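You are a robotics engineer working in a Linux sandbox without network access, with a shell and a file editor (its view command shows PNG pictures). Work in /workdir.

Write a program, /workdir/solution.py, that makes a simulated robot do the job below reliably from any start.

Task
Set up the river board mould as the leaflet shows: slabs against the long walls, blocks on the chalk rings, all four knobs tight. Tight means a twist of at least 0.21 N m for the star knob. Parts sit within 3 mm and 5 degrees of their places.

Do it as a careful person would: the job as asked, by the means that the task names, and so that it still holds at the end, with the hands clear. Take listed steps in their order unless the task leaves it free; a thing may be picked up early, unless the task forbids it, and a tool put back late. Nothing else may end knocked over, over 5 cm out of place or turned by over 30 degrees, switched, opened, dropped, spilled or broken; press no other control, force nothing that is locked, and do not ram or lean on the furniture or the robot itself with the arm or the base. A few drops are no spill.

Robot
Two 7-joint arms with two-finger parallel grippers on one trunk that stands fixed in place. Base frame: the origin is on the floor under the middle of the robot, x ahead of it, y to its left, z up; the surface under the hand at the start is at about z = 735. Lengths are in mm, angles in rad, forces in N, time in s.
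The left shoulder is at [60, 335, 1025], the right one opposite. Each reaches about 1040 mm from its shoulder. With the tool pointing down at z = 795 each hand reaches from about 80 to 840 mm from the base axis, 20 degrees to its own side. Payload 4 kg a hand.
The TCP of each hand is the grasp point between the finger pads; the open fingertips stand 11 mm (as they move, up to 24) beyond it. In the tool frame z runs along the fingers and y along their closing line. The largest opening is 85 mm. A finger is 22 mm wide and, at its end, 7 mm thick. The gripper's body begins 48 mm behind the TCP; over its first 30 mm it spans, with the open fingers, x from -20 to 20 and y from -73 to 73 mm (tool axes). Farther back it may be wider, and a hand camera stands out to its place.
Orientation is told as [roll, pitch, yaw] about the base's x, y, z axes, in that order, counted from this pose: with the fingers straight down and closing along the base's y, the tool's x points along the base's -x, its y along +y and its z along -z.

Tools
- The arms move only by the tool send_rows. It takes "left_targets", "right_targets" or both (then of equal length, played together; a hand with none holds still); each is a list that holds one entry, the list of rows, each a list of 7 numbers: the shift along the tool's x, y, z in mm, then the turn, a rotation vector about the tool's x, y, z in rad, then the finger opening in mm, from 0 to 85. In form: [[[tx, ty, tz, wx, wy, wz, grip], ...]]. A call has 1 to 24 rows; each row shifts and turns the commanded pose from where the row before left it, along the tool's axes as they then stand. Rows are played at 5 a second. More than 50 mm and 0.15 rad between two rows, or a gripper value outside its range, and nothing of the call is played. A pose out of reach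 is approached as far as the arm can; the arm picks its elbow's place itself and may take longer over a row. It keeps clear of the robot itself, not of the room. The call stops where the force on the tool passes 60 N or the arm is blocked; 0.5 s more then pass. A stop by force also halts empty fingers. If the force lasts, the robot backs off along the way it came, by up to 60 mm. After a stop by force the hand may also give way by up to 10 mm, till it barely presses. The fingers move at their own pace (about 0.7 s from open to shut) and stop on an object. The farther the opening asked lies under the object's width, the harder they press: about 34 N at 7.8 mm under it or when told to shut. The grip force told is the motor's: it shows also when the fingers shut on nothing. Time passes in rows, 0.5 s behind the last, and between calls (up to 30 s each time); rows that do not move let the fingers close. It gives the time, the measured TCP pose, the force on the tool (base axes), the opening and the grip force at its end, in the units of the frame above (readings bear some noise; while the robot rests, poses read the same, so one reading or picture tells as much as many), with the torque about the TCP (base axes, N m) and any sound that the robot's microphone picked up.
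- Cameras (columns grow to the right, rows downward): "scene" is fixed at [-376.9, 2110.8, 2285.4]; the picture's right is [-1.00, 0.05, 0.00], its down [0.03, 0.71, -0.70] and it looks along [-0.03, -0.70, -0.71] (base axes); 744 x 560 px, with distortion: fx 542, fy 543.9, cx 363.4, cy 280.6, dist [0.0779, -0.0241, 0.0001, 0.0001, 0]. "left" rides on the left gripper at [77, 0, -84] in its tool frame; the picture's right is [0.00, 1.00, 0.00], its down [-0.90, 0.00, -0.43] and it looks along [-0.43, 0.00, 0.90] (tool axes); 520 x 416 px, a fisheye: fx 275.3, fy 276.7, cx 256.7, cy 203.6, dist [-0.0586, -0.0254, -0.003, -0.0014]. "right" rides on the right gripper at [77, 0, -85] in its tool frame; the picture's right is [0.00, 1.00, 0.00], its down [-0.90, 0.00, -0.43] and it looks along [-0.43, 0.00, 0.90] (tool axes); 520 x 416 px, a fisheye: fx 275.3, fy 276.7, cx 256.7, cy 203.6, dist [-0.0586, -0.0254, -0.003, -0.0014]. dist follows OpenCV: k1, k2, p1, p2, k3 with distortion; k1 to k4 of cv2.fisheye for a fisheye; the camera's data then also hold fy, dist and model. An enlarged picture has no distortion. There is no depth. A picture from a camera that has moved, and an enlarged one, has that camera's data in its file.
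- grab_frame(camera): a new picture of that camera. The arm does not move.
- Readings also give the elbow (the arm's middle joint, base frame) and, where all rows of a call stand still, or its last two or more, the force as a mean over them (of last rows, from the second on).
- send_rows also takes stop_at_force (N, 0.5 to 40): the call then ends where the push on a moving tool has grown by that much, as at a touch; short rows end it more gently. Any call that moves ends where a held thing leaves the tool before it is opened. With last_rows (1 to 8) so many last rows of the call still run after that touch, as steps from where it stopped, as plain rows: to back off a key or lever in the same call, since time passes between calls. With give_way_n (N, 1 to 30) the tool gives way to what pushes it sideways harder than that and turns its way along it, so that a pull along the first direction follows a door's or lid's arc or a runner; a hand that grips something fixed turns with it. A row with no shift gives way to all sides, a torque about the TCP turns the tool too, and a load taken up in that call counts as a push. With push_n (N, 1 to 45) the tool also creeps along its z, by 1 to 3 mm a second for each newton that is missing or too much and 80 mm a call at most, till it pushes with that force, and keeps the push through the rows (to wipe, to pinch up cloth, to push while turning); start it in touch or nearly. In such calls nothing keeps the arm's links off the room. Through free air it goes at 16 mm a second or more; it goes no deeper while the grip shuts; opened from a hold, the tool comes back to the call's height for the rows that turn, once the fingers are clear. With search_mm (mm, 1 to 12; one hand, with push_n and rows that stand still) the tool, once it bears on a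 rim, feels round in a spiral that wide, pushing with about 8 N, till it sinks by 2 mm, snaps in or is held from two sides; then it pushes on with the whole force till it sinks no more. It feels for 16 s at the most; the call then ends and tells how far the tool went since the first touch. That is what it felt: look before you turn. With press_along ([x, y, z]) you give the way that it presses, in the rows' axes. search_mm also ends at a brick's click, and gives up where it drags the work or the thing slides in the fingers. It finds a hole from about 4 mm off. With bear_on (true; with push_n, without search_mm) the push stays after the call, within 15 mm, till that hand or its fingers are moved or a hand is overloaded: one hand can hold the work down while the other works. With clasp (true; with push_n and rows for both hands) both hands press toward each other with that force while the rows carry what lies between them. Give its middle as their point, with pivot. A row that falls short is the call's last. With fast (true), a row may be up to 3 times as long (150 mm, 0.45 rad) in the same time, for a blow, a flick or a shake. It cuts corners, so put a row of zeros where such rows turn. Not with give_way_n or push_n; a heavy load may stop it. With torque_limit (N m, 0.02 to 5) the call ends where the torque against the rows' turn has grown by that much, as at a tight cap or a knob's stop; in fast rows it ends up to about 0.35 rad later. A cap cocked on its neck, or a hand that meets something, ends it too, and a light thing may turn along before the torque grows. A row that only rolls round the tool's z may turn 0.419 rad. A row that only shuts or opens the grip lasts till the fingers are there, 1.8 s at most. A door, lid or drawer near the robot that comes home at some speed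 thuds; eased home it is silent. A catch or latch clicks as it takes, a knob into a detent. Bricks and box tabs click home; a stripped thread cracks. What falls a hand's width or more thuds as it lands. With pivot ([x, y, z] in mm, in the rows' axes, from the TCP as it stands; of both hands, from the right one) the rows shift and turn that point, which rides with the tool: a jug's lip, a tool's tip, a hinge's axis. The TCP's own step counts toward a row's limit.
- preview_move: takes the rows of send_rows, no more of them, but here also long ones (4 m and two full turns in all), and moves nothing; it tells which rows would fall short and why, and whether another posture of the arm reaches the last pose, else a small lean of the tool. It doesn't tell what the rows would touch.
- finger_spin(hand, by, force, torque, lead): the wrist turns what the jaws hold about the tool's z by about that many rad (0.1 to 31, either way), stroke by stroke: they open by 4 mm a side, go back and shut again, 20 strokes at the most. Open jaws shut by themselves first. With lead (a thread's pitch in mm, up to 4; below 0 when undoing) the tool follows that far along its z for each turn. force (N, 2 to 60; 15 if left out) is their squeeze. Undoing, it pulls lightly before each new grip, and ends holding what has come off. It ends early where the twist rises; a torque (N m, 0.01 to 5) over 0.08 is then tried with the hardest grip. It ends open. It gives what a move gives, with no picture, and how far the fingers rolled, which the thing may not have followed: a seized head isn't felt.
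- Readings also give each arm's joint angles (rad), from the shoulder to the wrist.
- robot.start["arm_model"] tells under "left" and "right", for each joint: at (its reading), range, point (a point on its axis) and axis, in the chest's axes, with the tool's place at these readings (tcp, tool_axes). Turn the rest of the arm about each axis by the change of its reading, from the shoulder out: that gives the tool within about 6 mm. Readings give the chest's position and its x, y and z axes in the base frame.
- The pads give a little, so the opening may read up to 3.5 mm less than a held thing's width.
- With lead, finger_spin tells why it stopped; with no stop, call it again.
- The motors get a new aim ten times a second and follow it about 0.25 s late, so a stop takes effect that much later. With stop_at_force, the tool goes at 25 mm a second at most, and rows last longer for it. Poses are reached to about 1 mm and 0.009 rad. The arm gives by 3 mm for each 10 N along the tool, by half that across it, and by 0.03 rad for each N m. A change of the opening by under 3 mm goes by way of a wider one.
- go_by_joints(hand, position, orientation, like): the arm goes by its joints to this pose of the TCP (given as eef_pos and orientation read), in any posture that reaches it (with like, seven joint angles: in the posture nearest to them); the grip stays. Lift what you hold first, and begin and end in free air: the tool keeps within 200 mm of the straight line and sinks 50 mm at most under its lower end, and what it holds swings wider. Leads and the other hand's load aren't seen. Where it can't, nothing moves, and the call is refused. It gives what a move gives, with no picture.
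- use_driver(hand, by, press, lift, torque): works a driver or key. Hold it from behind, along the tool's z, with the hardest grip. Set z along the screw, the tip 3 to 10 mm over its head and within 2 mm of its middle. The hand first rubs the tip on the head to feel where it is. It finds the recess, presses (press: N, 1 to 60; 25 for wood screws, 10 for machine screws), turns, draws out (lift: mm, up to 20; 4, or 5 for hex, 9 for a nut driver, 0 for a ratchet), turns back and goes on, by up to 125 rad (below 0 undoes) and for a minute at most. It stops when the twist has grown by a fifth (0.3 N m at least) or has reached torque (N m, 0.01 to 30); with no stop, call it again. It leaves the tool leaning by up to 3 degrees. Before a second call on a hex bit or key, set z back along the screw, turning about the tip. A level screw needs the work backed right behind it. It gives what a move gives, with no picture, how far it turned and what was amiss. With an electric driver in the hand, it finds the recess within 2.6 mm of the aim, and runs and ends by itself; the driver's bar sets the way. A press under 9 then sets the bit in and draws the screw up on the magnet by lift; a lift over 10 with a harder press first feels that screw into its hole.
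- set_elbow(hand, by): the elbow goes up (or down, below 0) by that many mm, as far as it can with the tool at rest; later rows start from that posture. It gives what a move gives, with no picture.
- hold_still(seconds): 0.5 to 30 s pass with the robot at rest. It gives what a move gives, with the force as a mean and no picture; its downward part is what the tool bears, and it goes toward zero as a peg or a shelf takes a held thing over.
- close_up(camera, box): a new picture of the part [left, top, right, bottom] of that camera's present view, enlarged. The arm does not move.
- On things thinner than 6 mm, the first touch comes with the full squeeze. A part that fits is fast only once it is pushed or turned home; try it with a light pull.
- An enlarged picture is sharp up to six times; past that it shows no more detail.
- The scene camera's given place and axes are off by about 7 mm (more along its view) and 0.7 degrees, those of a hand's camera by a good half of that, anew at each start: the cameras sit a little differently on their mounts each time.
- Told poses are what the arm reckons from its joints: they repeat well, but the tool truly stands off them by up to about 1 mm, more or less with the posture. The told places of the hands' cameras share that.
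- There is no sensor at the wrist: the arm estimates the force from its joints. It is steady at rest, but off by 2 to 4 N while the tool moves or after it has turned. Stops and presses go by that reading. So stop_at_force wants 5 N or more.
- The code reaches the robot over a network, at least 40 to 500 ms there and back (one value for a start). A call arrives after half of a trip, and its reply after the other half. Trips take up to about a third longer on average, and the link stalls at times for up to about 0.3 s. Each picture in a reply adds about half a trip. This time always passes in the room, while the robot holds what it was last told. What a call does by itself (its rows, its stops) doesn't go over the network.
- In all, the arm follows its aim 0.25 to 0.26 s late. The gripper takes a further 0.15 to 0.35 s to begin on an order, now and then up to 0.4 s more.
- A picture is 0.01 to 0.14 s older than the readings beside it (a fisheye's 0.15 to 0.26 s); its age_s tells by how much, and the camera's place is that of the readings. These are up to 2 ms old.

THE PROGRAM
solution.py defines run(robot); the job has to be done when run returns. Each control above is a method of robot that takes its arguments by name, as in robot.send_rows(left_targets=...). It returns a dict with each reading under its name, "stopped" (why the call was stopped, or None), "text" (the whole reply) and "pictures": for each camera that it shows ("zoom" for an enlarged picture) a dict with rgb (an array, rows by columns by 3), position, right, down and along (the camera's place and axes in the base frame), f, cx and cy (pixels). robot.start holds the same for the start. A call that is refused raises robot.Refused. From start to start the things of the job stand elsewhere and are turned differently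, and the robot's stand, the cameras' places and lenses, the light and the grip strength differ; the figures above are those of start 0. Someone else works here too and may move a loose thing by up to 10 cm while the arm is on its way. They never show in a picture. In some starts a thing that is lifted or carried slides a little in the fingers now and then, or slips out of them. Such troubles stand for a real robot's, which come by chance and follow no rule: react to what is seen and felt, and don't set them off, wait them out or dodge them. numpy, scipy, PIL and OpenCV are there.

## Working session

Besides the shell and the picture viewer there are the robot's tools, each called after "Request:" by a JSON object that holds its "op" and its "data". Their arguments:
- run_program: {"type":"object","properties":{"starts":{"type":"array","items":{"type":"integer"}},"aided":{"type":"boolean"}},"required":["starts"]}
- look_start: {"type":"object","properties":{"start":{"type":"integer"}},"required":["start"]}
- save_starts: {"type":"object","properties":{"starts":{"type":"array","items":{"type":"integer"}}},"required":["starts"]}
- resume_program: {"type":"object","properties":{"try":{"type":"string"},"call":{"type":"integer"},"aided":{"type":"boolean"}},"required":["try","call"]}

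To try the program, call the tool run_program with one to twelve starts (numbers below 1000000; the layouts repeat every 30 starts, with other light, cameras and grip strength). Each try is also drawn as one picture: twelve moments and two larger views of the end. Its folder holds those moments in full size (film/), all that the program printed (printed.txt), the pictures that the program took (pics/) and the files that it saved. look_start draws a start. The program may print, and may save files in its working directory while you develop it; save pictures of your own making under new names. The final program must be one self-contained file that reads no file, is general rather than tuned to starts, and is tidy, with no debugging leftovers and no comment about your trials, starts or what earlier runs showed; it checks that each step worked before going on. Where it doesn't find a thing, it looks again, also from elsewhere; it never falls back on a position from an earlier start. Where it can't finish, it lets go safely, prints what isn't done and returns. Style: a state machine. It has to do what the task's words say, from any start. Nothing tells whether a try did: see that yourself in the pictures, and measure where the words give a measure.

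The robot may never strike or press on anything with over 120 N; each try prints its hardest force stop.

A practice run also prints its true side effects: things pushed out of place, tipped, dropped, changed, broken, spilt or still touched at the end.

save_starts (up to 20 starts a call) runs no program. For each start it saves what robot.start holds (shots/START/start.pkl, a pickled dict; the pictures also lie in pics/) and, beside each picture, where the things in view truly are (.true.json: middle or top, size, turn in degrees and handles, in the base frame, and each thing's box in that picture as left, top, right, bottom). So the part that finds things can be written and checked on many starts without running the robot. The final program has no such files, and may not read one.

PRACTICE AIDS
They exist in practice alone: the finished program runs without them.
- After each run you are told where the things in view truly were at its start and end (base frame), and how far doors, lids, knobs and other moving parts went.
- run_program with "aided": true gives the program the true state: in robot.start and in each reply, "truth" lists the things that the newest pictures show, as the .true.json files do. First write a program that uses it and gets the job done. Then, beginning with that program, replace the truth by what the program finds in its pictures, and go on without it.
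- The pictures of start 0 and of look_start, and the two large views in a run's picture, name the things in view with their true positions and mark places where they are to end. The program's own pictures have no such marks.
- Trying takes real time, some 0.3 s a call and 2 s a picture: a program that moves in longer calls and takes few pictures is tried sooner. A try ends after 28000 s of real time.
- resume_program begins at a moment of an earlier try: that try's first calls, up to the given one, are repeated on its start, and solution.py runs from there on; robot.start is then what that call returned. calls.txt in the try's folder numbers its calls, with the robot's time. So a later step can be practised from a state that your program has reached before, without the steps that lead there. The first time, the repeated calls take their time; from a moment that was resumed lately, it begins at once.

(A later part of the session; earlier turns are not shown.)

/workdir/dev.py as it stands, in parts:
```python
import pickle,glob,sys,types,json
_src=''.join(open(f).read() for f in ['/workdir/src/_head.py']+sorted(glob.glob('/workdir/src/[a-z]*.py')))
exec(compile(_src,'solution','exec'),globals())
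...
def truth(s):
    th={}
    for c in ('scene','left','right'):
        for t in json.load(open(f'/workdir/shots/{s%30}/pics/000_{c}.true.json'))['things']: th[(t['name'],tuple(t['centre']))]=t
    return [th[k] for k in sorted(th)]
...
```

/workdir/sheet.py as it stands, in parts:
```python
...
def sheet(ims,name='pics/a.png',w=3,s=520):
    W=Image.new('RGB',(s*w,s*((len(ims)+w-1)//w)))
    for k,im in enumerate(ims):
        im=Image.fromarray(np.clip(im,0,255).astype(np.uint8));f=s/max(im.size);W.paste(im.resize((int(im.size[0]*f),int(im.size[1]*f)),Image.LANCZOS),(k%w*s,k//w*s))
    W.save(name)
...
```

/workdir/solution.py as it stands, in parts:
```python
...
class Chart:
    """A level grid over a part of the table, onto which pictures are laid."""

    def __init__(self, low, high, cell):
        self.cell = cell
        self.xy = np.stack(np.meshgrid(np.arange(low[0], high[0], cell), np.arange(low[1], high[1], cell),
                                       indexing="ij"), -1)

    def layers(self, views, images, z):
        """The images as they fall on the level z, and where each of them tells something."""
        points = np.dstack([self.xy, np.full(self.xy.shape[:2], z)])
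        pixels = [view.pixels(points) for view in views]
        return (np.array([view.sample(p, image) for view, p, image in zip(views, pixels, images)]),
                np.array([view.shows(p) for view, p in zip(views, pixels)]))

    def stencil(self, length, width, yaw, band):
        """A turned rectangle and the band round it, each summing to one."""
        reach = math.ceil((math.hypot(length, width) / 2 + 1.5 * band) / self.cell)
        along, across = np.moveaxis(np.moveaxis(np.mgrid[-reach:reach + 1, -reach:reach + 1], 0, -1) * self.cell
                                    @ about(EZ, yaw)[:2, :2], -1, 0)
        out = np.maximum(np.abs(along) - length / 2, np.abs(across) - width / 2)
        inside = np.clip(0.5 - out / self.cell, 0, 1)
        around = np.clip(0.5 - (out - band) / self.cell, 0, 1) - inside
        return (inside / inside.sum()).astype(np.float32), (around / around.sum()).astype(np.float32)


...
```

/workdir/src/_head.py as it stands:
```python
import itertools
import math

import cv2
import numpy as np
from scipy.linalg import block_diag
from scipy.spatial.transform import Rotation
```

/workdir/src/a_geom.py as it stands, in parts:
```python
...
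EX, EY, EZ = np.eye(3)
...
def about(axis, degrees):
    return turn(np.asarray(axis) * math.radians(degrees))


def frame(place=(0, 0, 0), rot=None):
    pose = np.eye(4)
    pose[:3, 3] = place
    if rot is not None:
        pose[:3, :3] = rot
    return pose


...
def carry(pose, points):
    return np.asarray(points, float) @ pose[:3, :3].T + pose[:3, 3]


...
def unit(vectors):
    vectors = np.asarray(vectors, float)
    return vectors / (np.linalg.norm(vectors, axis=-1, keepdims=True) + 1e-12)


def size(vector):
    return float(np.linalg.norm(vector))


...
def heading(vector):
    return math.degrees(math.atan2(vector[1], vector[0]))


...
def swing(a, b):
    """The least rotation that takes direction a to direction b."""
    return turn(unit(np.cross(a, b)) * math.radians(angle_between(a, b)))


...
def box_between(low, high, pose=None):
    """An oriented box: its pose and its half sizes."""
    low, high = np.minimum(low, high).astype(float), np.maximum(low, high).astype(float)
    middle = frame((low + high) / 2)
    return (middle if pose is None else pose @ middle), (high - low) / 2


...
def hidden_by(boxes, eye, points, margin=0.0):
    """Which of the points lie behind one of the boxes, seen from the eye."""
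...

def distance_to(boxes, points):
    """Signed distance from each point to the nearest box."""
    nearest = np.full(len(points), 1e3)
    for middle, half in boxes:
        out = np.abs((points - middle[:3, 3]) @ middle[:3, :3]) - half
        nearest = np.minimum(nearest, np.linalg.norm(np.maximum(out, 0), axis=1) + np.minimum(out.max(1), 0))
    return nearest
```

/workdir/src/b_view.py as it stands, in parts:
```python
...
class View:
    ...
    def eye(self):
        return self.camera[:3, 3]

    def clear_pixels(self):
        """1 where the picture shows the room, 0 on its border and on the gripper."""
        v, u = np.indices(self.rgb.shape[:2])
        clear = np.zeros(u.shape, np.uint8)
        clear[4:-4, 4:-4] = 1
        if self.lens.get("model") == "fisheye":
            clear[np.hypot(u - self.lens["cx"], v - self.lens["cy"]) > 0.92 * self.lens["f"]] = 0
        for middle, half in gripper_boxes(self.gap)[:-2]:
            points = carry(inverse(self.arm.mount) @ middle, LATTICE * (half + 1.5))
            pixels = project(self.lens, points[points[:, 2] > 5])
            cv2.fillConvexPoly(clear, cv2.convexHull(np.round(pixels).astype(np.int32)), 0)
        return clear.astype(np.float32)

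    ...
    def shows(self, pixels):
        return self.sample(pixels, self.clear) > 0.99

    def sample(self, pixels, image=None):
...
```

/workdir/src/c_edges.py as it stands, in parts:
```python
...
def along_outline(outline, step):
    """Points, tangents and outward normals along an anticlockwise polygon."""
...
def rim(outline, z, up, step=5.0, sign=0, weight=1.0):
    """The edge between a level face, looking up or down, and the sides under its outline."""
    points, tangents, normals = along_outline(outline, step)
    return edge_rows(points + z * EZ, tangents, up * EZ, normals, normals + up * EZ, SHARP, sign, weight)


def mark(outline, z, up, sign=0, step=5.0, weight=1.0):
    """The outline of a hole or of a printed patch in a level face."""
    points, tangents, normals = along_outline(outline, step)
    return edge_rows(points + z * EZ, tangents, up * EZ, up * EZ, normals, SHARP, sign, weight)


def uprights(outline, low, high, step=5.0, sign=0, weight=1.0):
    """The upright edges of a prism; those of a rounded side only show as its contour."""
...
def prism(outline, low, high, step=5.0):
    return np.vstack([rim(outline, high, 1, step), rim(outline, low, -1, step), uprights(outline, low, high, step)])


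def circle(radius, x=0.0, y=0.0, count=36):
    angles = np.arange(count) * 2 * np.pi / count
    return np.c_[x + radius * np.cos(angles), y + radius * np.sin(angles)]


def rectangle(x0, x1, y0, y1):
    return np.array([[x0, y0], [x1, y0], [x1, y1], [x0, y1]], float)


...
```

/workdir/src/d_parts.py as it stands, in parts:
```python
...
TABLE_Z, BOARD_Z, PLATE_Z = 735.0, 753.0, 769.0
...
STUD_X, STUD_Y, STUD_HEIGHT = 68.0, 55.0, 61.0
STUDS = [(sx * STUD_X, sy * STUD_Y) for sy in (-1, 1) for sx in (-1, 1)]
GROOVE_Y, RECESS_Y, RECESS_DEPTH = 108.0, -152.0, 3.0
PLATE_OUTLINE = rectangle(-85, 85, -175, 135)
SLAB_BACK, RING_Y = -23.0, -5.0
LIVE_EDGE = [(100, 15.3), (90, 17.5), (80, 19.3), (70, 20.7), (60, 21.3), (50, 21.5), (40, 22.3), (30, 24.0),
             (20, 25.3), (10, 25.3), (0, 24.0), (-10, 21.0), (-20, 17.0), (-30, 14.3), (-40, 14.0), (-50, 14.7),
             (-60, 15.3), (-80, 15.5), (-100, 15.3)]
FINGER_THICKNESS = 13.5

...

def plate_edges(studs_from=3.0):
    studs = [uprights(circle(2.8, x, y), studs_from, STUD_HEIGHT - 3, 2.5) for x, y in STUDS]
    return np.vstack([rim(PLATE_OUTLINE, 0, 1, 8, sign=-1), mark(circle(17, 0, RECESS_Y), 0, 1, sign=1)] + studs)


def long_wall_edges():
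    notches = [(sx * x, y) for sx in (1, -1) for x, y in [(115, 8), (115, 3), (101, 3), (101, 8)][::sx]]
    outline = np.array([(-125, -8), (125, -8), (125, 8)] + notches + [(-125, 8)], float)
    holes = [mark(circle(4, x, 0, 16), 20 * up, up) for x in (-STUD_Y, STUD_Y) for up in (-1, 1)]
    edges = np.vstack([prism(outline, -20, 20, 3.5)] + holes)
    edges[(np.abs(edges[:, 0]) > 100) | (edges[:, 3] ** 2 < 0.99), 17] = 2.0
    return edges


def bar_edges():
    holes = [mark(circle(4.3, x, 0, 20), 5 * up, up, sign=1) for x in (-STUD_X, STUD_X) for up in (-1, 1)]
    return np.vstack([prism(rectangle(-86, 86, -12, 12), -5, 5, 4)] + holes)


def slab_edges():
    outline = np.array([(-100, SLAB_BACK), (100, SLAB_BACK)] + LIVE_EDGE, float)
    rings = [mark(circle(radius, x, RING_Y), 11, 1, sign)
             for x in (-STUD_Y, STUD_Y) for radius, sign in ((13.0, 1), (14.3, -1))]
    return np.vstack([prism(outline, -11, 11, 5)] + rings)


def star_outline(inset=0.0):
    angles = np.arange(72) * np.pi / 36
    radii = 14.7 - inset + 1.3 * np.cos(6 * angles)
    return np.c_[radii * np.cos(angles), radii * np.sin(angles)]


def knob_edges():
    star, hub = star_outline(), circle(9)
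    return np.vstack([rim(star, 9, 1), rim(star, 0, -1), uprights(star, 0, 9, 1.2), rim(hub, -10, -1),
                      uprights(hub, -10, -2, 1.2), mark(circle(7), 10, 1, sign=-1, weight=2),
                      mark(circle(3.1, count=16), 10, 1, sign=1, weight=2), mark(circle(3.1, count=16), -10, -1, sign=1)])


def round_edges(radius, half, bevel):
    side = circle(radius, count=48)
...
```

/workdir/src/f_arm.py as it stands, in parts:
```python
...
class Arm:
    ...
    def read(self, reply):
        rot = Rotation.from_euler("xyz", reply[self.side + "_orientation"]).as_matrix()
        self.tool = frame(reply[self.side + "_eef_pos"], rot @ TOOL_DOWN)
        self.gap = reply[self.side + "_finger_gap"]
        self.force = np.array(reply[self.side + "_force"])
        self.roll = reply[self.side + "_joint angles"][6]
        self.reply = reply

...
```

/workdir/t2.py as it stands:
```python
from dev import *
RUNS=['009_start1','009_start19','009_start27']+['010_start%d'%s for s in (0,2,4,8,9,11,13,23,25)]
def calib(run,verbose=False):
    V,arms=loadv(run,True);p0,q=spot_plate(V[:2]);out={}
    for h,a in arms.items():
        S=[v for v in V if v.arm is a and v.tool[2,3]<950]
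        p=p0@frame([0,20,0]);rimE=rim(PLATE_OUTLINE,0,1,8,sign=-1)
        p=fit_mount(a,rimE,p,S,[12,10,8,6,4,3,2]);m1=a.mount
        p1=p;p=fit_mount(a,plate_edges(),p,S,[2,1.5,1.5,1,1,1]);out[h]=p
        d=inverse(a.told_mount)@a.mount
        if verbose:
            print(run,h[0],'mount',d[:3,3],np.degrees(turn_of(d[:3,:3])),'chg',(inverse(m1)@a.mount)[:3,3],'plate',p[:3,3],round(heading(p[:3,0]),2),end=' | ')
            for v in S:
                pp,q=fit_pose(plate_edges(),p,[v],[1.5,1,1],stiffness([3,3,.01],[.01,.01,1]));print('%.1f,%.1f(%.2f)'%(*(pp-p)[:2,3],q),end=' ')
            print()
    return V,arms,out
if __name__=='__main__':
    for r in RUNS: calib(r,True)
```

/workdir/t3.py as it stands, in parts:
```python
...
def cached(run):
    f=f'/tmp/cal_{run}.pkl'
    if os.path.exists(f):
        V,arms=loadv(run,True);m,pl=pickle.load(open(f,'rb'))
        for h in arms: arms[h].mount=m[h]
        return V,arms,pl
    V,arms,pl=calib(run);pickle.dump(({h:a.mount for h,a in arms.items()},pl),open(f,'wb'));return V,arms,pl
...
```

View /workdir/pics/a.png

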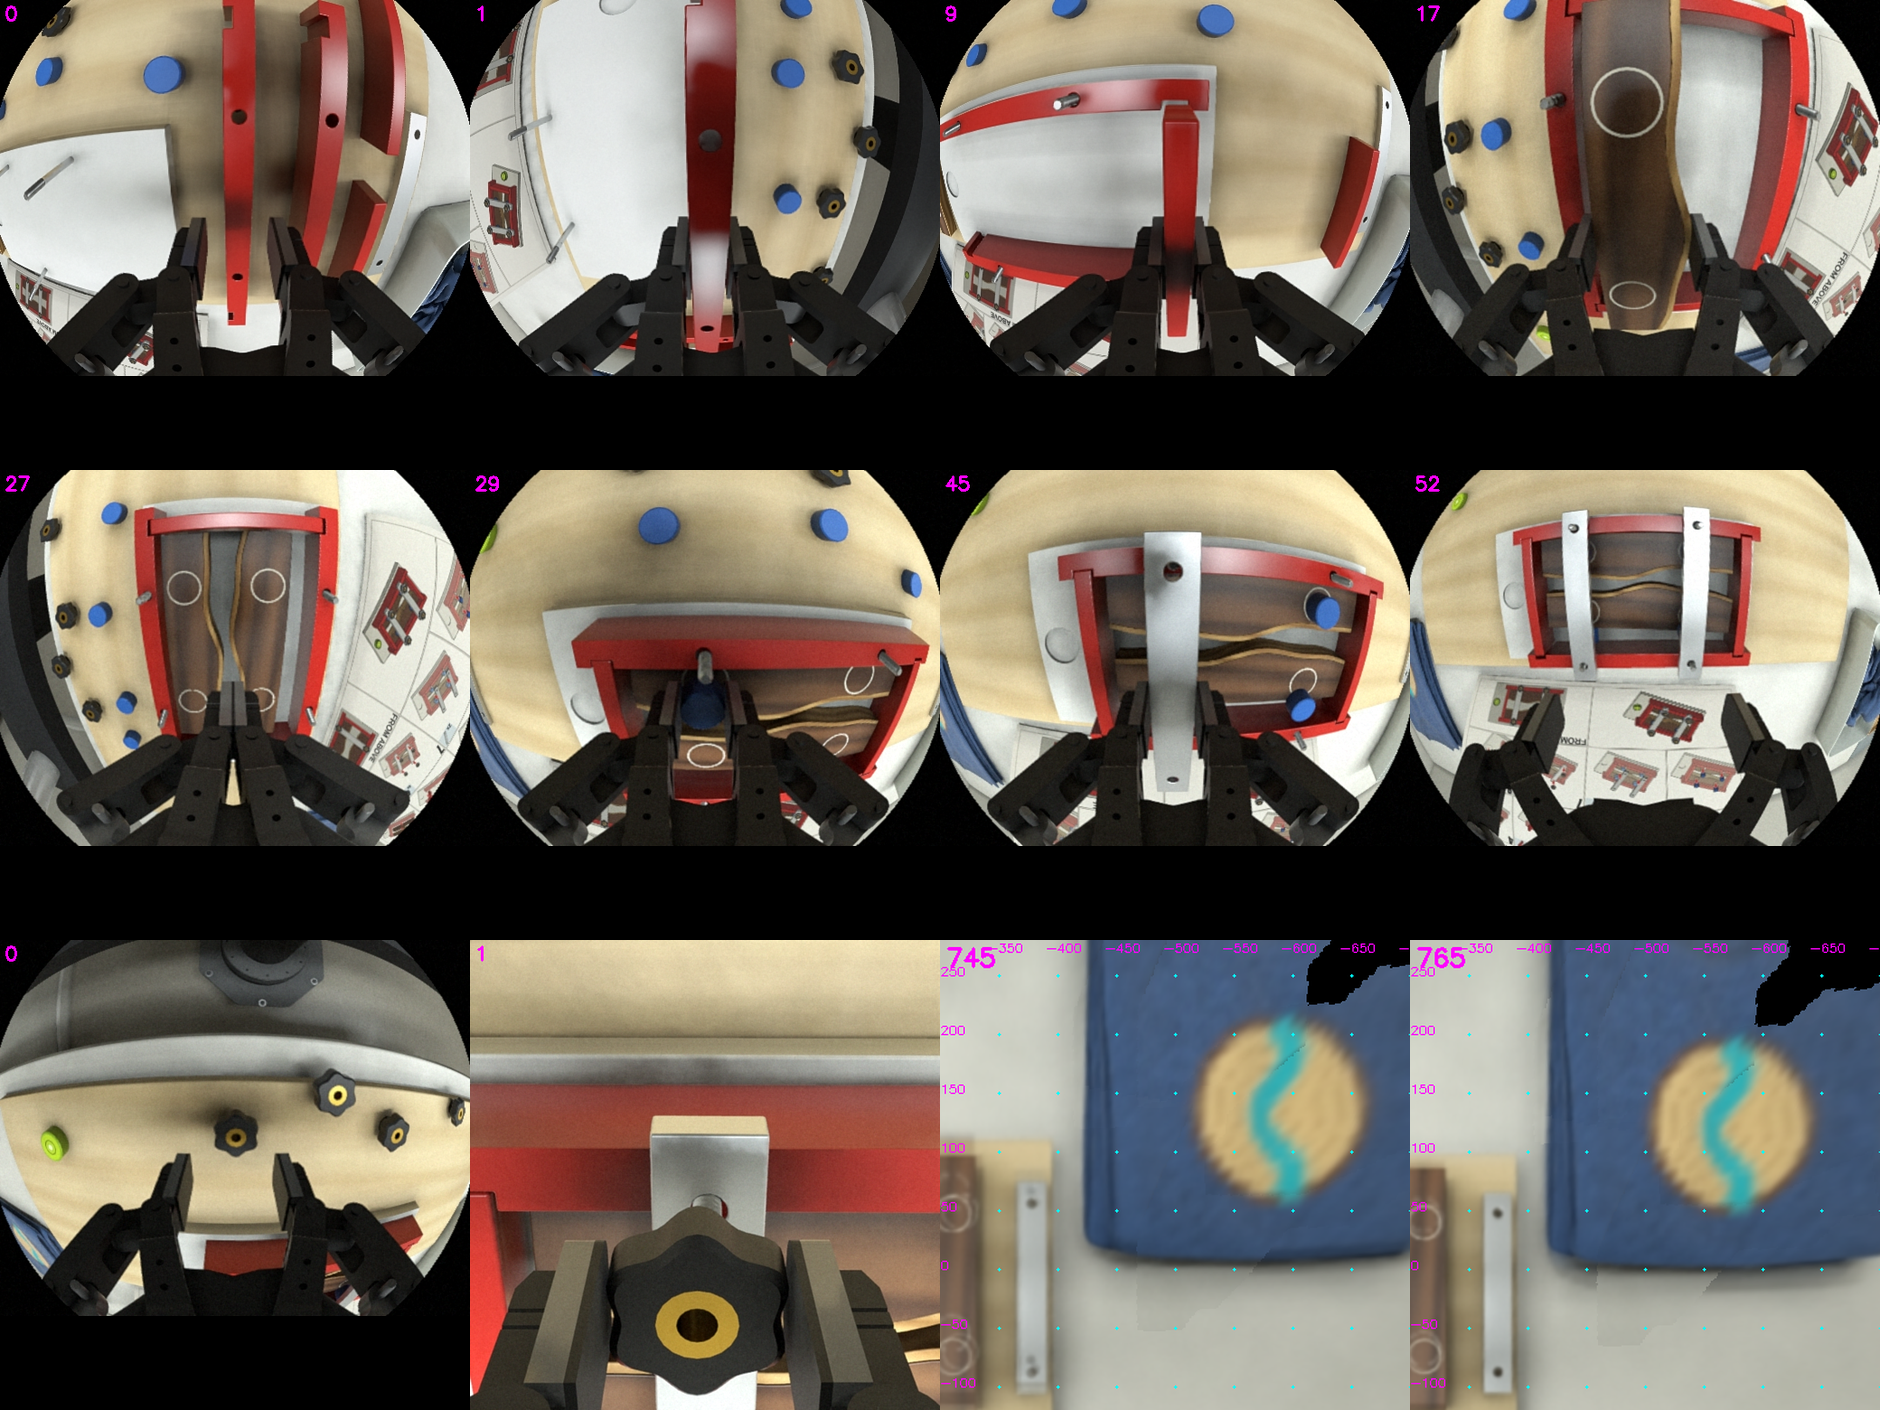

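```bash
cd /workdir && python - <<'E'
s=open('src/b_view.py').read()
s=s.replace('''    def clear_pixels(self):''','''    @functools.cached_property
    def tint(self):
        """Red over green and blue over green as logarithms, and the brightness, all free of the camera's cast."""
        rgb = self.rgb / self.arm.white / np.percentile(self.rgb.mean(2)[self.clear > 0], 75) + 0.04
        return np.float32([np.log(rgb[..., 0] / rgb[..., 1]), np.log(rgb[..., 2] / rgb[..., 1]), rgb.mean(2)])

    def clear_pixels(self):''')
open('src/b_view.py','w').write(s)
s=open('src/_head.py').read()
open('src/_head.py','w').write('import functools\n'+s)
s=open('src/a_geom.py').read()
i=s.index('def distance_to');s=s[:i]+'''def ramp(values, low, high):
    return np.clip((values - low) / (high - low), 0, 1)


'''
open('src/a_geom.py','w').write(s)

s=open('src/d_parts.py').read()
i=s.index('def plate_edges')
s=s[:i]+'''def plate_edges(studs_from=3.0):
    studs = [uprights(circle(2.8, x, y), studs_from, STUD_HEIGHT - 3, 2.5) for x, y in STUDS]
    return np.vstack([rim(PLATE_OUTLINE, 0, 1, 8, sign=-1), mark(circle(17, 0, RECESS_Y), 0, 1, sign=1)] + studs)


def long_wall_marks():
    return [mark(circle(4, x, 0, 16), 20 * up, up, weight=2) for x in (-STUD_Y, STUD_Y) for up in (-1, 1)]


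def slab_marks():
    return [mark(circle(radius, x, RING_Y), 11, 1, sign)
            for x in (-STUD_Y, STUD_Y) for radius, sign in ((13.0, 1), (14.3, -1))]


def bar_marks():
    return [mark(circle(4.3, x, 0, 20), 5 * up, up, sign=1) for x in (-STUD_X, STUD_X) for up in (-1, 1)]


def knob_marks():
    return [mark(circle(6.8), 10, 1, sign=-1, weight=2), mark(circle(3.2, count=16), 10, 1, sign=1, weight=2),
            mark(circle(3.2, count=16), -10, -1, sign=1)]


def level_marks():
    return [mark(circle(3.7, count=16), 7.5, 1, sign=-1), mark(circle(7.2), 7.5, 1, sign=-1),
            mark(circle(7.7), 7.5, 1, sign=1)]


def grooved_outline():
    notches = [(sx * x, y) for sx in (1, -1) for x, y in [(115, 8), (115, 3), (101, 3), (101, 8)][::sx]]
    return np.array([(-125, -8), (125, -8), (125, 8)] + notches + [(-125, 8)], float)


def star_outline():
    angles = np.arange(72) * np.pi / 36
    radii = 14.6 + 1.3 * np.cos(6 * angles)
    return np.c_[radii * np.cos(angles), radii * np.sin(angles)]


def tub_outline(length, width, corner=30.0):
    arc = circle(corner, count=24)
    return arc + np.sign(arc + 1e-3 * np.roll(arc, -1, 0)) * [length / 2 - corner, width / 2 - corner]


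def is_red(red, blue, light):
    return ramp(red + blue / 2, 0.2, 0.38)


def is_walnut(red, blue, light):
    return ramp(red + blue / 2, 0.04, 0.1) * ramp(red + blue / 2, 0.42, 0.3)


def is_blue(red, blue, light):
    return ramp(blue - red, 0.3, 0.6)


def is_green(red, blue, light):
    return ramp(blue, -0.25, -0.5) * ramp(red, 0, -0.08)


def is_pine(red, blue, light):
    return ramp(red - blue, 0.14, 0.24) * ramp(np.abs(red + blue / 2), 0.12, 0.06)


def is_grey(red, blue, light):
    return ramp(np.abs(red) + np.abs(blue), 0.28, 0.14)


def is_black(red, blue, light):
    brass = ramp(blue, -0.35, -0.55) * ramp(red, 0, 0.08)
    return np.maximum(brass, ramp(light, 0.8, 0.25) * is_grey(red, blue, light))


class Kind:
    """A sort of part: prisms (outline, low, high) with marks on them, a colour, and how deep it is gripped."""

    def __init__(self, name, prisms, colour, marks=(), grip_depth=0.0):
        self.name, self.colour, self.grip_depth = name, colour, grip_depth
        self.cloud = np.vstack([surface_points(*layer) for layer in prisms])
        low, high = self.cloud.min(0), self.cloud.max(0)
        self.length, self.width, self.height = np.round(high - low)
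        self.round = self.length < 40
        step = 1.5 if self.round else 4.0
        self.edges = np.vstack([prism(*layer, step) for layer in prisms] + list(marks))
        self.box = box_between(low * 0.8, high * 0.8) if self.round else box_between(low, high)


LONG_WALL = Kind("long wall", [(grooved_outline(), -20, 20)], is_red, long_wall_marks(), 27)
SHORT_WALL = Kind("short wall", [(rectangle(-64, 64, -6, 6), -20, 20)], is_red, (), 27)
SLAB = Kind("slab", [(np.array([(-100, SLAB_BACK), (100, SLAB_BACK)] + LIVE_EDGE), -11, 11)], is_walnut, slab_marks(), 8)
BLOCK = Kind("block", [(circle(12, count=48), -9, 9)], is_blue, (), 13)
BAR = Kind("clamp bar", [(rectangle(-86, 86, -12, 12), -5, 5)], is_grey, bar_marks(), 8)
KNOB = Kind("knob", [(star_outline(), -0.5, 9.5), (circle(9), -10, -1)], is_black, knob_marks(), 11)
LEVEL = Kind("spirit level", [(circle(16, count=48), -7.5, 7)], is_green, level_marks(), 10)
KIT = {LONG_WALL: 2, SHORT_WALL: 2, SLAB: 2, BLOCK: 4, BAR: 2, KNOB: 4, LEVEL: 1}


'''
s=s.replace("FINGER_THICKNESS = 13.5","FINGER_THICKNESS = 14.0")
open('src/d_parts.py','w').write(s)
s=open('src/c_edges.py').read()
s=s.replace('''def circle(radius''','''def surface_points(outline, low, high, step=1.2):
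    """Points that cover a prism."""
    border = along_outline(outline, step)[0]
    grid = np.mgrid[border[:, 0].min():border[:, 0].max():step, border[:, 1].min():border[:, 1].max():step]
    face = [[*p, 0] for p in grid.reshape(2, -1).T if cv2.pointPolygonTest(np.float32(outline), tuple(p), False) > 0]
    heights = np.linspace(low, high, math.ceil((high - low) / step) + 1)
    return np.vstack([border + z * EZ for z in heights] + [face + z * EZ for z in (low, high)])


def circle(radius''')
open('src/c_edges.py','w').write(s)
E
cat > src/e_find.py <<'E'
# ---------------------------------------------------------------- finding things in pictures

class Chart:
    """A level grid over a part of the table, onto which pictures are laid."""

    def __init__(self, views, low, high, cell):
        self.views, self.cell = views, cell
        self.xy = np.stack(np.meshgrid(np.arange(low[0], high[0], cell), np.arange(low[1], high[1], cell),
                                       indexing="ij"), -1)

    def layers(self, images, z, slant=1.35):
        """The images as they fall on the level z, and where each of them tells something."""
        points = np.dstack([self.xy, np.full(self.xy.shape[:2], z)])
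        layers, seen = [], []
        for view, image in zip(self.views, images):
            pixels = view.pixels(points)
            layers.append(view.sample(pixels, image))
            seen.append(view.shows(pixels) & (np.linalg.norm(self.xy - view.eye[:2], axis=2) < slant * (view.eye[2] - z)))
        return np.array(layers), np.array(seen)

    def coloured(self, colour, z):
        """How well the pictures agree that something of this colour lies at the level z."""
        return agreed(*self.layers([colour(*view.tint) for view in self.views], z))

    def stencil(self, length, width, yaw, band):
        """A turned rectangle (with no width, a disc) and the band round it, each summing to one."""
        reach = math.ceil((math.hypot(length, width) / 2 + 1.5 * band) / self.cell)
        offsets = np.moveaxis(np.mgrid[-reach:reach + 1, -reach:reach + 1], 0, -1) * self.cell @ about(EZ, yaw)[:2, :2]
        out = (np.abs(offsets) - [length / 2, width / 2]).max(2) if width else np.linalg.norm(offsets, axis=2) - length / 2
        inside = np.clip(0.5 - out / self.cell, 0, 1)
        around = np.clip(0.5 - (out - band) / self.cell, 0, 1) - inside
        return np.float32(inside / inside.sum()), np.float32(around / around.sum())

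    def peaks(self, score, least, apart):
        """The cells where the score is highest within a distance, best first."""
        tops = (score > least) & (score >= cv2.dilate(score, np.ones([2 * round(apart / self.cell) + 1] * 2, np.uint8)))
        return sorted(map(tuple, np.argwhere(tops)), key=lambda cell: -score[cell])

    def patches(self, image, length, width, least, band=8.0):
        """Where a patch of this size stands out in the image: score, place and yaw, best first."""
        yaws = np.arange(0, 180, math.degrees(min(0.1, 12 / length))) if width else [0.0]
        scores = np.array([spread_over(image, np.subtract(*self.stencil(length, width, yaw, band))) for yaw in yaws])
        score, best = scores.max(0), scores.argmax(0)
        return [(score[cell], self.xy[cell], yaws[best[cell]]) for cell in self.peaks(score, least, 12)]


def agreed(layers, seen):
    count = seen.sum(0)
    mean = (layers * seen).sum(0) / np.maximum(count, 1)
    return np.float32((mean + np.where(seen, layers, 1).min(0) * (count > 0)) / 2)


def spread_over(image, stencil):
    return cv2.filter2D(np.float32(image), -1, stencil, borderType=cv2.BORDER_CONSTANT)


def spot_plate(views):
    """The pose of the white plate on the wooden board, roughly, or None."""
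    chart = Chart(views, (150, -550), (950, 550), 5.0)
    warmth = [np.log((view.rgb[..., 0] + 10) / (view.rgb[..., 2] + 10)) for view in views]
    layers, seen = chart.layers(warmth, PLATE_Z, 3.0)
    layers -= np.array([np.percentile(layer[where], 30) for layer, where in zip(layers, seen)])[:, None, None]
    share = seen / np.maximum(seen.sum(0), 1)
    white = (np.exp(-(layers / 0.17) ** 2) * share).sum(0) + 0.6 * ~seen.any(0)
    wood = (np.exp(-((layers - 0.42) / 0.2) ** 2) * share).sum(0)
    best, pose = 0.12, None
    for yaw in np.arange(-90, 90, 3.0):
        inside, around = chart.stencil(170, 310, yaw, 20)
        score = spread_over(white, inside) ** 3 * spread_over(wood, around)
        cell = np.unravel_index(score.argmax(), score.shape)
        if score[cell] > best:
            best, pose = score[cell], frame([*chart.xy[cell], PLATE_Z], about(EZ, yaw)) @ frame(-PLATE_MIDDLE)
    return pose


def white_of(views, plate):
    """The colour that the white plate has in these views."""
    points = carry(plate, [[x, y, 0] for x in range(-50, 51, 10) for y in range(-120, 121, 10)])
    colours = np.vstack([view.sample(view.pixels(points))[view.shows(view.pixels(points))] for view in views])
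    colours = colours[colours.max(1) <= max(245, np.percentile(colours.max(1), 10))]
    return np.median(colours / colours.mean(1, keepdims=True), 0)


def best_views(views, place, count=5):
    """The views that show a place from nearest and most steeply."""
    showing = [view for view in views if view.shows(view.pixels(place[None]))[0]]
    return sorted(showing, key=lambda view: size(view.eye - place) ** 2 / (view.eye[2] - place[2]))[:count]


def colour_match(kind, pose, views, blockers=()):
    """The share of a part's upper side that has its colour in the views."""
    points = carry(pose, kind.cloud[::len(kind.cloud) // 150] * 0.75)
    shares = []
    for view in views:
        pixels = view.pixels(points)
        clear = view.shows(pixels) & ~hidden_by(blockers, view.eye, points)
        shares.append(kind.colour(*view.sample(pixels[clear], np.dstack(view.tint)).T))
    shares = np.concatenate(shares)
    return float(shares.mean()) if len(shares) else 0.0


def bar_guesses(chart):
    """Poses of bars from pairs of dark holes in bright grey."""
    levels = np.arange(TABLE_Z + 10, PLATE_Z + 16, 6.0)
    hole, around = chart.stencil(7, 0, 0, 5)
    scores = []
    for z in levels:
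        light, seen = chart.layers([view.tint[2] for view in chart.views], z, 1.0)
        contrast = np.array([1 - spread_over(layer, hole) / (spread_over(layer, around) + 0.15) for layer in light])
        scores.append(agreed(contrast, seen) * ramp(spread_over(chart.coloured(is_grey, z), around), 0.4, 0.8))
    score, best = np.max(scores, 0), np.argmax(scores, 0)
    holes = [(score[cell], np.r_[chart.xy[cell], levels[best[cell]]]) for cell in chart.peaks(score, 0.18, 8)[:30]]
    pairs = [(min(s, t), a, b) for (s, a), (t, b) in itertools.combinations(holes, 2) if abs(size(a - b) - 2 * STUD_X) < 7]
    return [frame((a + b) / 2 - BAR.height / 2 * EZ, swing(unit((a - b) * [1, 1, 0]), a - b) @ about(EZ, heading(a - b)))
            for _, a, b in sorted(pairs, key=lambda pair: -pair[0])[:6]]


def guesses(kind, chart):
    """Rough poses at which an upright part of this kind may lie, best first."""
    if kind is BAR:
        return bar_guesses(chart)
    found = []
    length, width = (kind.length - 2, 0) if kind.round else (kind.length, min(kind.width, 42))
    for floor in (BOARD_Z, TABLE_Z + 3):
        image = chart.coloured(kind.colour, floor + kind.height - (4 if kind.round else 0))
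        found += [(score, frame([*xy, floor + kind.height / 2], about(EZ, yaw)))
                  for score, xy, yaw in chart.patches(image, length, width, 0.35)[:KIT[kind] + 3]]
    poses = []
    for _, pose in sorted(found, key=lambda entry: -entry[0]):
        if all(size(pose[:2, 3] - other[:2, 3]) > 14 for other in poses):
            poses.append(pose)
    return poses


E
sed -i 's/^PLATE_OUTLINE = .*/PLATE_OUTLINE, PLATE_MIDDLE = rectangle(-85, 85, -175, 135), np.array([0.0, -20.0, 0.0])/' src/d_parts.py
sed -i 's/p0,q=spot_plate(V\[:2\])/p0=spot_plate(V[:2])/; s/p=p0@frame(\[0,20,0\])/p=p0/' t2.py
cat > t5.py <<'E'
from t3 import *
import time
NAME={LONG_WALL:'long',SHORT_WALL:'short',SLAB:'slab',BLOCK:'block',BAR:'bar',KNOB:'knob',LEVEL:'level'}
def prep(run):
    V,arms,pl=cached(run)
    for h,a in arms.items(): a.white=white_of([v for v in V if v.arm is a and v.tool[2,3]<950],pl[h])
    return [v for v in V if v.lens.get('model')=='fisheye'],pl['left'],int(run.split('start')[1])
RUNS=[r for r in RUNS if r!='010_start23']
if __name__=='__main__':
  for run in RUNS[int(sys.argv[1]):int(sys.argv[2])]:
    V,P,s=prep(run);t=time.time()
    ch=Chart(V,P[:2,3]+[-300,-540],P[:2,3]+[200,520],3.)
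    print(run)
    for k in KIT:
        T=np.array([t_['centre'] for t_ in truth(s) if NAME[k] in t_['name']]);t=time.time()
        G=guesses(k,ch)
        print('  ',NAME[k],'%.1fs'%(time.time()-t),*['%.0f'%d if (d:=np.linalg.norm(T[:,:2]-g[:2,3],axis=1).min())<15 else 'x(%.0f,%.0f)'%(*(g-P)[:2,3],) for g in G],end=';')
    print()
E
python t5.py 0 5 > /tmp/a.txt & python t5.py 5 10 > /tmp/b.txt; wait; cat /tmp/a.txt /tmp/b.txt
```

```text
009_start1
   long 1.1s 1 0 x(60,279) x(33,279) x(-21,276);   short 0.5s 2 2 x(21,231) x(-102,231) x(21,180);   slab 0.7s 4 2;   block 0.2s 0 1 2 2 x(189,510) x(189,-516) x(18,-531) x(189,-435) x(174,510) x(30,-432) x(81,510);   bar 1.6s 3 1 x(-258,-165) x(-249,64) x(-250,58) x(-261,55);   knob 0.3s x(60,507);   level 0.3s 2;
009_start19
   long 1.3s 2 2 x(-18,279) x(-39,276);   short 0.6s 1 x(-102,231) x(21,231) 4 x(21,180);   slab 0.6s 3 4;   block 0.2s 0 1 2 2 x(189,510) x(12,-531) x(189,-432) x(189,-519) x(90,468) x(27,-435);   bar 1.4s x(-262,-101) x(-261,-81) 0 x(-224,-316) x(-262,37) x(-224,-430);   knob 0.2s x(60,507);   level 0.2s 1;
009_start27
   long 1.2s 2 4 x(81,273) x(15,294) x(30,294) x(96,273) x(-129,273);   short 0.5s 1 3 x(-102,231) x(21,231) x(-30,231) x(27,180);   slab 0.6s 4 2;   block 0.2s 1 2 1 2 x(189,510) x(15,-531) x(192,-525) x(189,-435) x(189,-450) x(27,-435);   bar 1.6s x(-261,-84) x(-261,-208) x(-261,-277) x(-261,-222) x(-261,-147) 1;   knob 0.3s;   level 0.2s 2;
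010_start0
   long 1.0s 2 2 x(-81,276) x(-48,258) x(57,282) x(-192,279);   short 0.5s 1 3 x(18,231) x(-102,231) x(21,180);   slab 0.7s 5 3;   block 0.3s 1 1 2 2 x(189,-519) x(189,-432) x(12,-531) x(27,-435) x(174,510);   bar 2.0s x(-261,-84) 3 x(-260,-264) x(39,442) x(-260,-400);   knob 0.4s x(57,507);   level 0.3s 2;
010_start2
   long 1.3s 2 2 x(12,279) x(-39,276);   short 0.6s 2 3 x(21,231) x(-102,231) x(-51,231) x(-144,285);   slab 0.6s 3 1;   block 0.3s 1 1 1 1 x(189,-519) x(189,510) x(12,-531) x(189,-438) x(174,513) x(189,453) x(27,-435) x(63,450);   bar 1.7s 1 1 x(-255,76) x(-258,-15) x(-258,-254) x(-260,116);   knob 0.3s;   level 0.3s 1;
010_start8
   long 1.1s 1 x(-18,231) 2 x(3,231) x(-174,279);   short 0.5s 1 x(6,231) x(-102,231) x(-78,231) 5 x(42,231) x(30,180);   slab 0.8s 6 4;   block 0.3s 1 1 2 2 x(189,-516) x(192,483) x(189,510) x(27,-432) x(18,-531) x(189,-432) x(63,447);   bar 2.1s 1 1 x(38,444) x(100,-335) x(-38,396);   knob 0.4s x(63,510);   level 0.3s 1;
010_start9
   long 1.3s 2 x(-33,279) x(-78,279) 2 x(66,279);   short 0.6s 3 3 x(21,231) x(-102,231) x(21,180);   slab 0.8s 5 3;   block 0.3s 2 1 1 3 x(189,-519) x(15,-531) x(189,510) x(189,-435) x(27,-432) x(189,453);   bar 1.6s x(-261,-156) 1 x(-218,-423) 1 x(-261,-338) x(-261,-345);   knob 0.2s x(60,507);   level 0.2s 2;
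010_start11
   long 0.9s 1 x(-33,255) x(-78,255) 2 x(69,255);   short 0.5s 1 2 x(45,213) x(-78,216) x(18,156);   slab 0.6s 4 2 x(69,-255);   block 0.2s 2 1 1 3 x(189,-531) x(189,489) x(189,447) x(189,-459) x(18,-531) x(63,420) x(129,420) x(27,-459);   bar 1.6s 2 x(-250,53) x(-261,-162) x(-261,-186) x(-261,-144) x(-261,-300);   knob 0.3s x(69,507);   level 0.2s 3;
010_start13
   long 1.3s 2 x(-33,279) x(-78,279) 4 x(66,279);   short 0.6s 2 2 x(21,231) x(-102,231) x(21,180);   slab 0.8s 5 4;   block 0.3s 2 2 0 2 x(15,-531) x(189,510) x(192,-528) x(27,-435) x(189,-438) x(63,447) x(186,450);   bar 2.0s 2 3 x(0,477) x(-278,-228) x(36,447) x(-57,372);   knob 0.3s x(60,507);   level 0.3s 2;
010_start25
   long 1.2s 2 x(-33,279) x(-81,276) 2 x(66,279);   short 0.6s 2 2 x(21,231) x(-102,231) x(-150,198);   slab 0.8s 4 2;   block 0.2s 1 1 1 1 x(15,-531) x(189,510) x(189,-519) x(189,-435) x(174,510) x(90,468) x(27,-435);   bar 1.6s x(-261,-231) x(-261,-98) x(-261,-266) x(-261,-302) x(-261,-150) x(-249,-14);   knob 0.3s x(60,507);   level 0.3s 2;
```

```bash
cd /workdir && python - <<'E'
s=open('src/e_find.py').read()
old=s[s.index("    hole, around = chart.stencil(7"):s.index("    score, best = np.max(scores, 0)")]
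new='''    around = chart.stencil(13, 0, 0, 3)[1]
    ring = np.uint8(around > around.max() / 2)
    scores = []
    for z in levels:
        light, seen = chart.layers([cv2.GaussianBlur(view.tint[2], (0, 0), 1) for view in chart.views], z, 1.0)
        contrast = np.array([np.clip(1 - (layer + 0.1) / (cv2.erode(layer, ring) + 0.1), 0, 1) for layer in light])
        scores.append(agreed(contrast, seen) * ramp(spread_over(chart.coloured(is_grey, z), around), 0.4, 0.8))
'''
s=s.replace(old,new).replace("chart.peaks(score, 0.18, 8)","chart.peaks(score, 0.1, 8)")
open('src/e_find.py','w').write(s)
from t5 import *
ims=[]
for run in ('009_start1','010_start11','010_start25'):
    V,P,s=prep(run);ch=Chart(V,P[:2,3]+[-300,-300],P[:2,3]+[0,300],2.)
    m=ch.coloured(is_black,766);L,seen=ch.layers([v.tint[2] for v in V],766)
    m2=agreed(L,seen)
    ims.append(np.repeat(np.vstack([m,m2*.8])[...,None],3,2)*255)
    print([(round(float(a),2),b-P[:2,3]) for a,b,c in ch.patches(m,30,0,.1)[:7]])
sheet(ims,w=3,s=600)
E
```

```text
[(0.31, array([-216.,  138.])), (0.28, array([-194.,  -98.])), (0.27, array([-286., -288.])), (0.27, array([-270., -288.])), (0.22, array([-234.,    2.])), (0.21, array([-218.,  -40.])), (0.18, array([-288., -204.]))]
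[(0.26, array([-194.,   76.])), (0.26, array([-270., -288.])), (0.23, array([-222., -206.])), (0.21, array([-288., -288.])), (0.19, array([-270., -258.])), (0.19, array([-224., -148.])), (0.14, array([-270., -166.]))]
[(0.33, array([-270., -288.])), (0.27, array([-194.,  -32.])), (0.26, array([-288., -288.])), (0.26, array([-194., -122.])), (0.25, array([-222.,  144.])), (0.21, array([-288., -178.])), (0.18, array([-288., -220.]))]
```

View /workdir/pics/a.png

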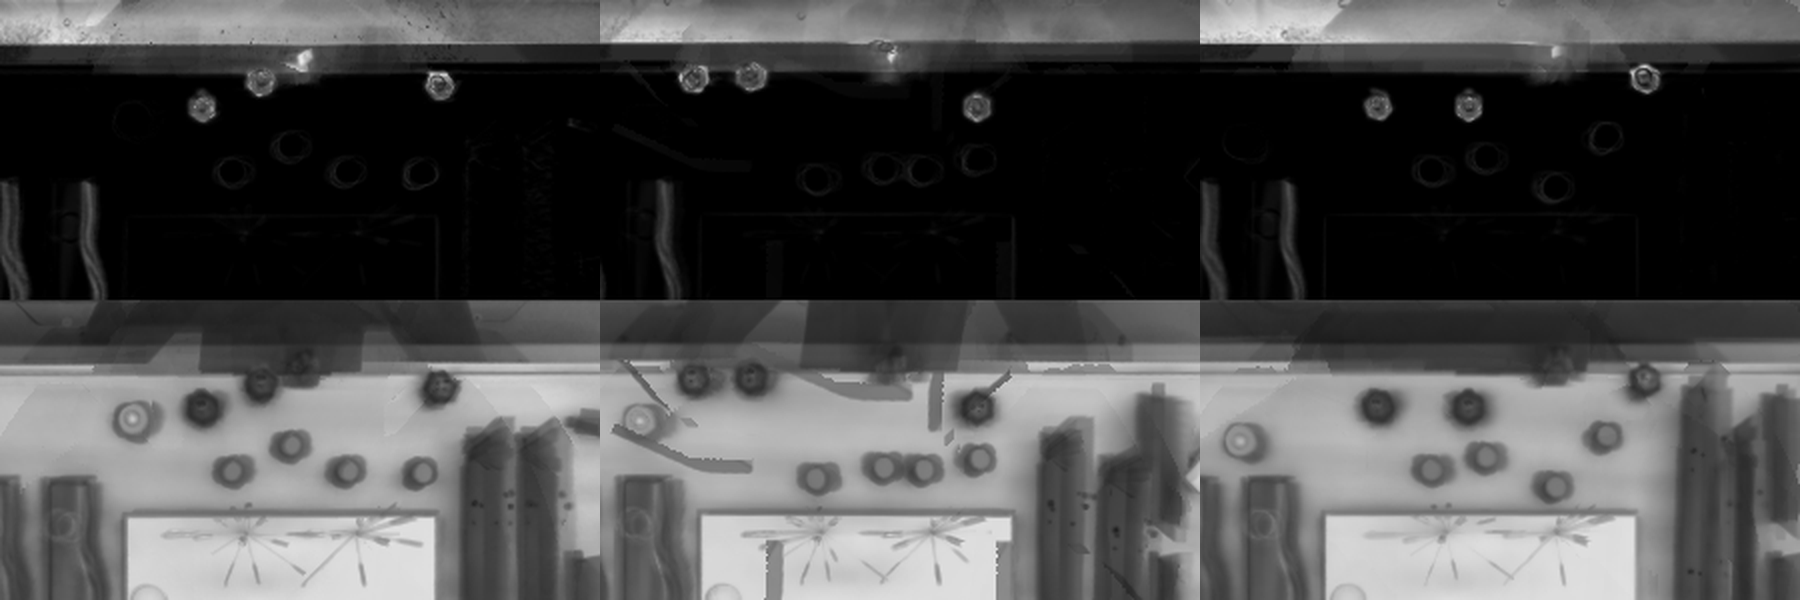

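```bash
cd /workdir && python - <<'E'
s=open('src/d_parts.py').read()
old=s[s.index("def is_black"):s.index("class Kind")]
s=s.replace(old,'''def is_black(red, blue, light):
    brass = ramp(blue, -0.3, -0.45) * ramp(red, -0.03, 0.05)
    dark = ramp(light - 0.8 * np.minimum(blue, 0), 0.8, 0.4)
    return np.maximum(brass, dark * ramp(np.abs(red) + np.maximum(blue, 0), 0.26, 0.16))


''')
open('src/d_parts.py','w').write(s)
s=open('src/e_find.py').read()
s=s.replace("chart.patches(image, length, width, 0.35)[:KIT[kind] + 3]","chart.patches(image, length, width, 0.15 if kind is KNOB else 0.3)[:KIT[kind] + 4]")
open('src/e_find.py','w').write(s)
s=open('t5.py').read()
s=s.replace("    return [v for v in V if v.lens","    for v in V: v.clear=v.clear_pixels()\n    return [v for v in V if v.lens").replace("for k in KIT:","for k in (BAR,KNOB):").replace("[-300,-540]","[-265,-540]").replace("'%.0f'%d if","'%.0f'%d if")
open('t5.py','w').write(s)
E
python t5.py 0 5 > /tmp/a.txt & python t5.py 5 10 > /tmp/b.txt; wait; cat /tmp/a.txt /tmp/b.txt
```

```text
009_start1
   bar 1.6s 3 1;   knob 0.2s x(-193,-99) x(59,507) 3 2 5 x(14,396) x(-256,-444) x(-259,-222) x(-256,-396) x(-259,-345);
009_start19
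   bar 1.7s 1;   knob 0.3s x(-181,-153) x(62,507) 0 1 2 x(-259,-249) x(-256,-192) x(17,393) x(-259,-210);
009_start27
   bar 1.8s 1 2;   knob 0.3s 1 x(-199,-129) 1 1 x(17,393) x(62,507) x(44,384) x(113,384);
010_start0
   bar 1.9s 1 3;   knob 0.3s x(56,507) 1 x(-214,-189) 2 1 x(-259,-333) x(-259,-279) x(14,396) x(-259,-264) x(-259,-309);
010_start2
   bar 1.9s 1 1;   knob 0.3s 4 0 x(-220,-120) 3 x(62,507) x(14,396) x(185,378) x(-259,-375) x(-259,-150);
010_start8
   bar 1.8s 3 2;   knob 0.2s x(62,507) 1 1 x(-208,-138) 1 x(14,396) x(185,384) x(-106,-219) x(113,378);
010_start9
   bar 1.9s 1 1;   knob 0.3s x(59,507) x(-190,-210) 0 2 1 x(-259,-213) x(-256,-195) x(-259,-267) x(-262,-528) x(11,387);
010_start11
   bar 1.9s 2 2;   knob 0.3s x(68,507) 6 x(-223,-210) 1 4 x(-79,-429) x(14,372) x(-259,-255) x(-259,-291) x(-259,-330);
010_start13
   bar 2.2s 2 3;   knob 0.3s x(59,507) 2 1 3 x(-223,-66) x(-259,-249) x(-259,-273) x(-259,-363) x(11,390) x(-259,-528);
010_start25
   bar 2.0s 1 1;   knob 0.3s x(62,507) x(-193,-123) 1 2 5 x(-259,-315) x(-256,-198) x(-259,-249) x(11,387) x(-259,-528);
```

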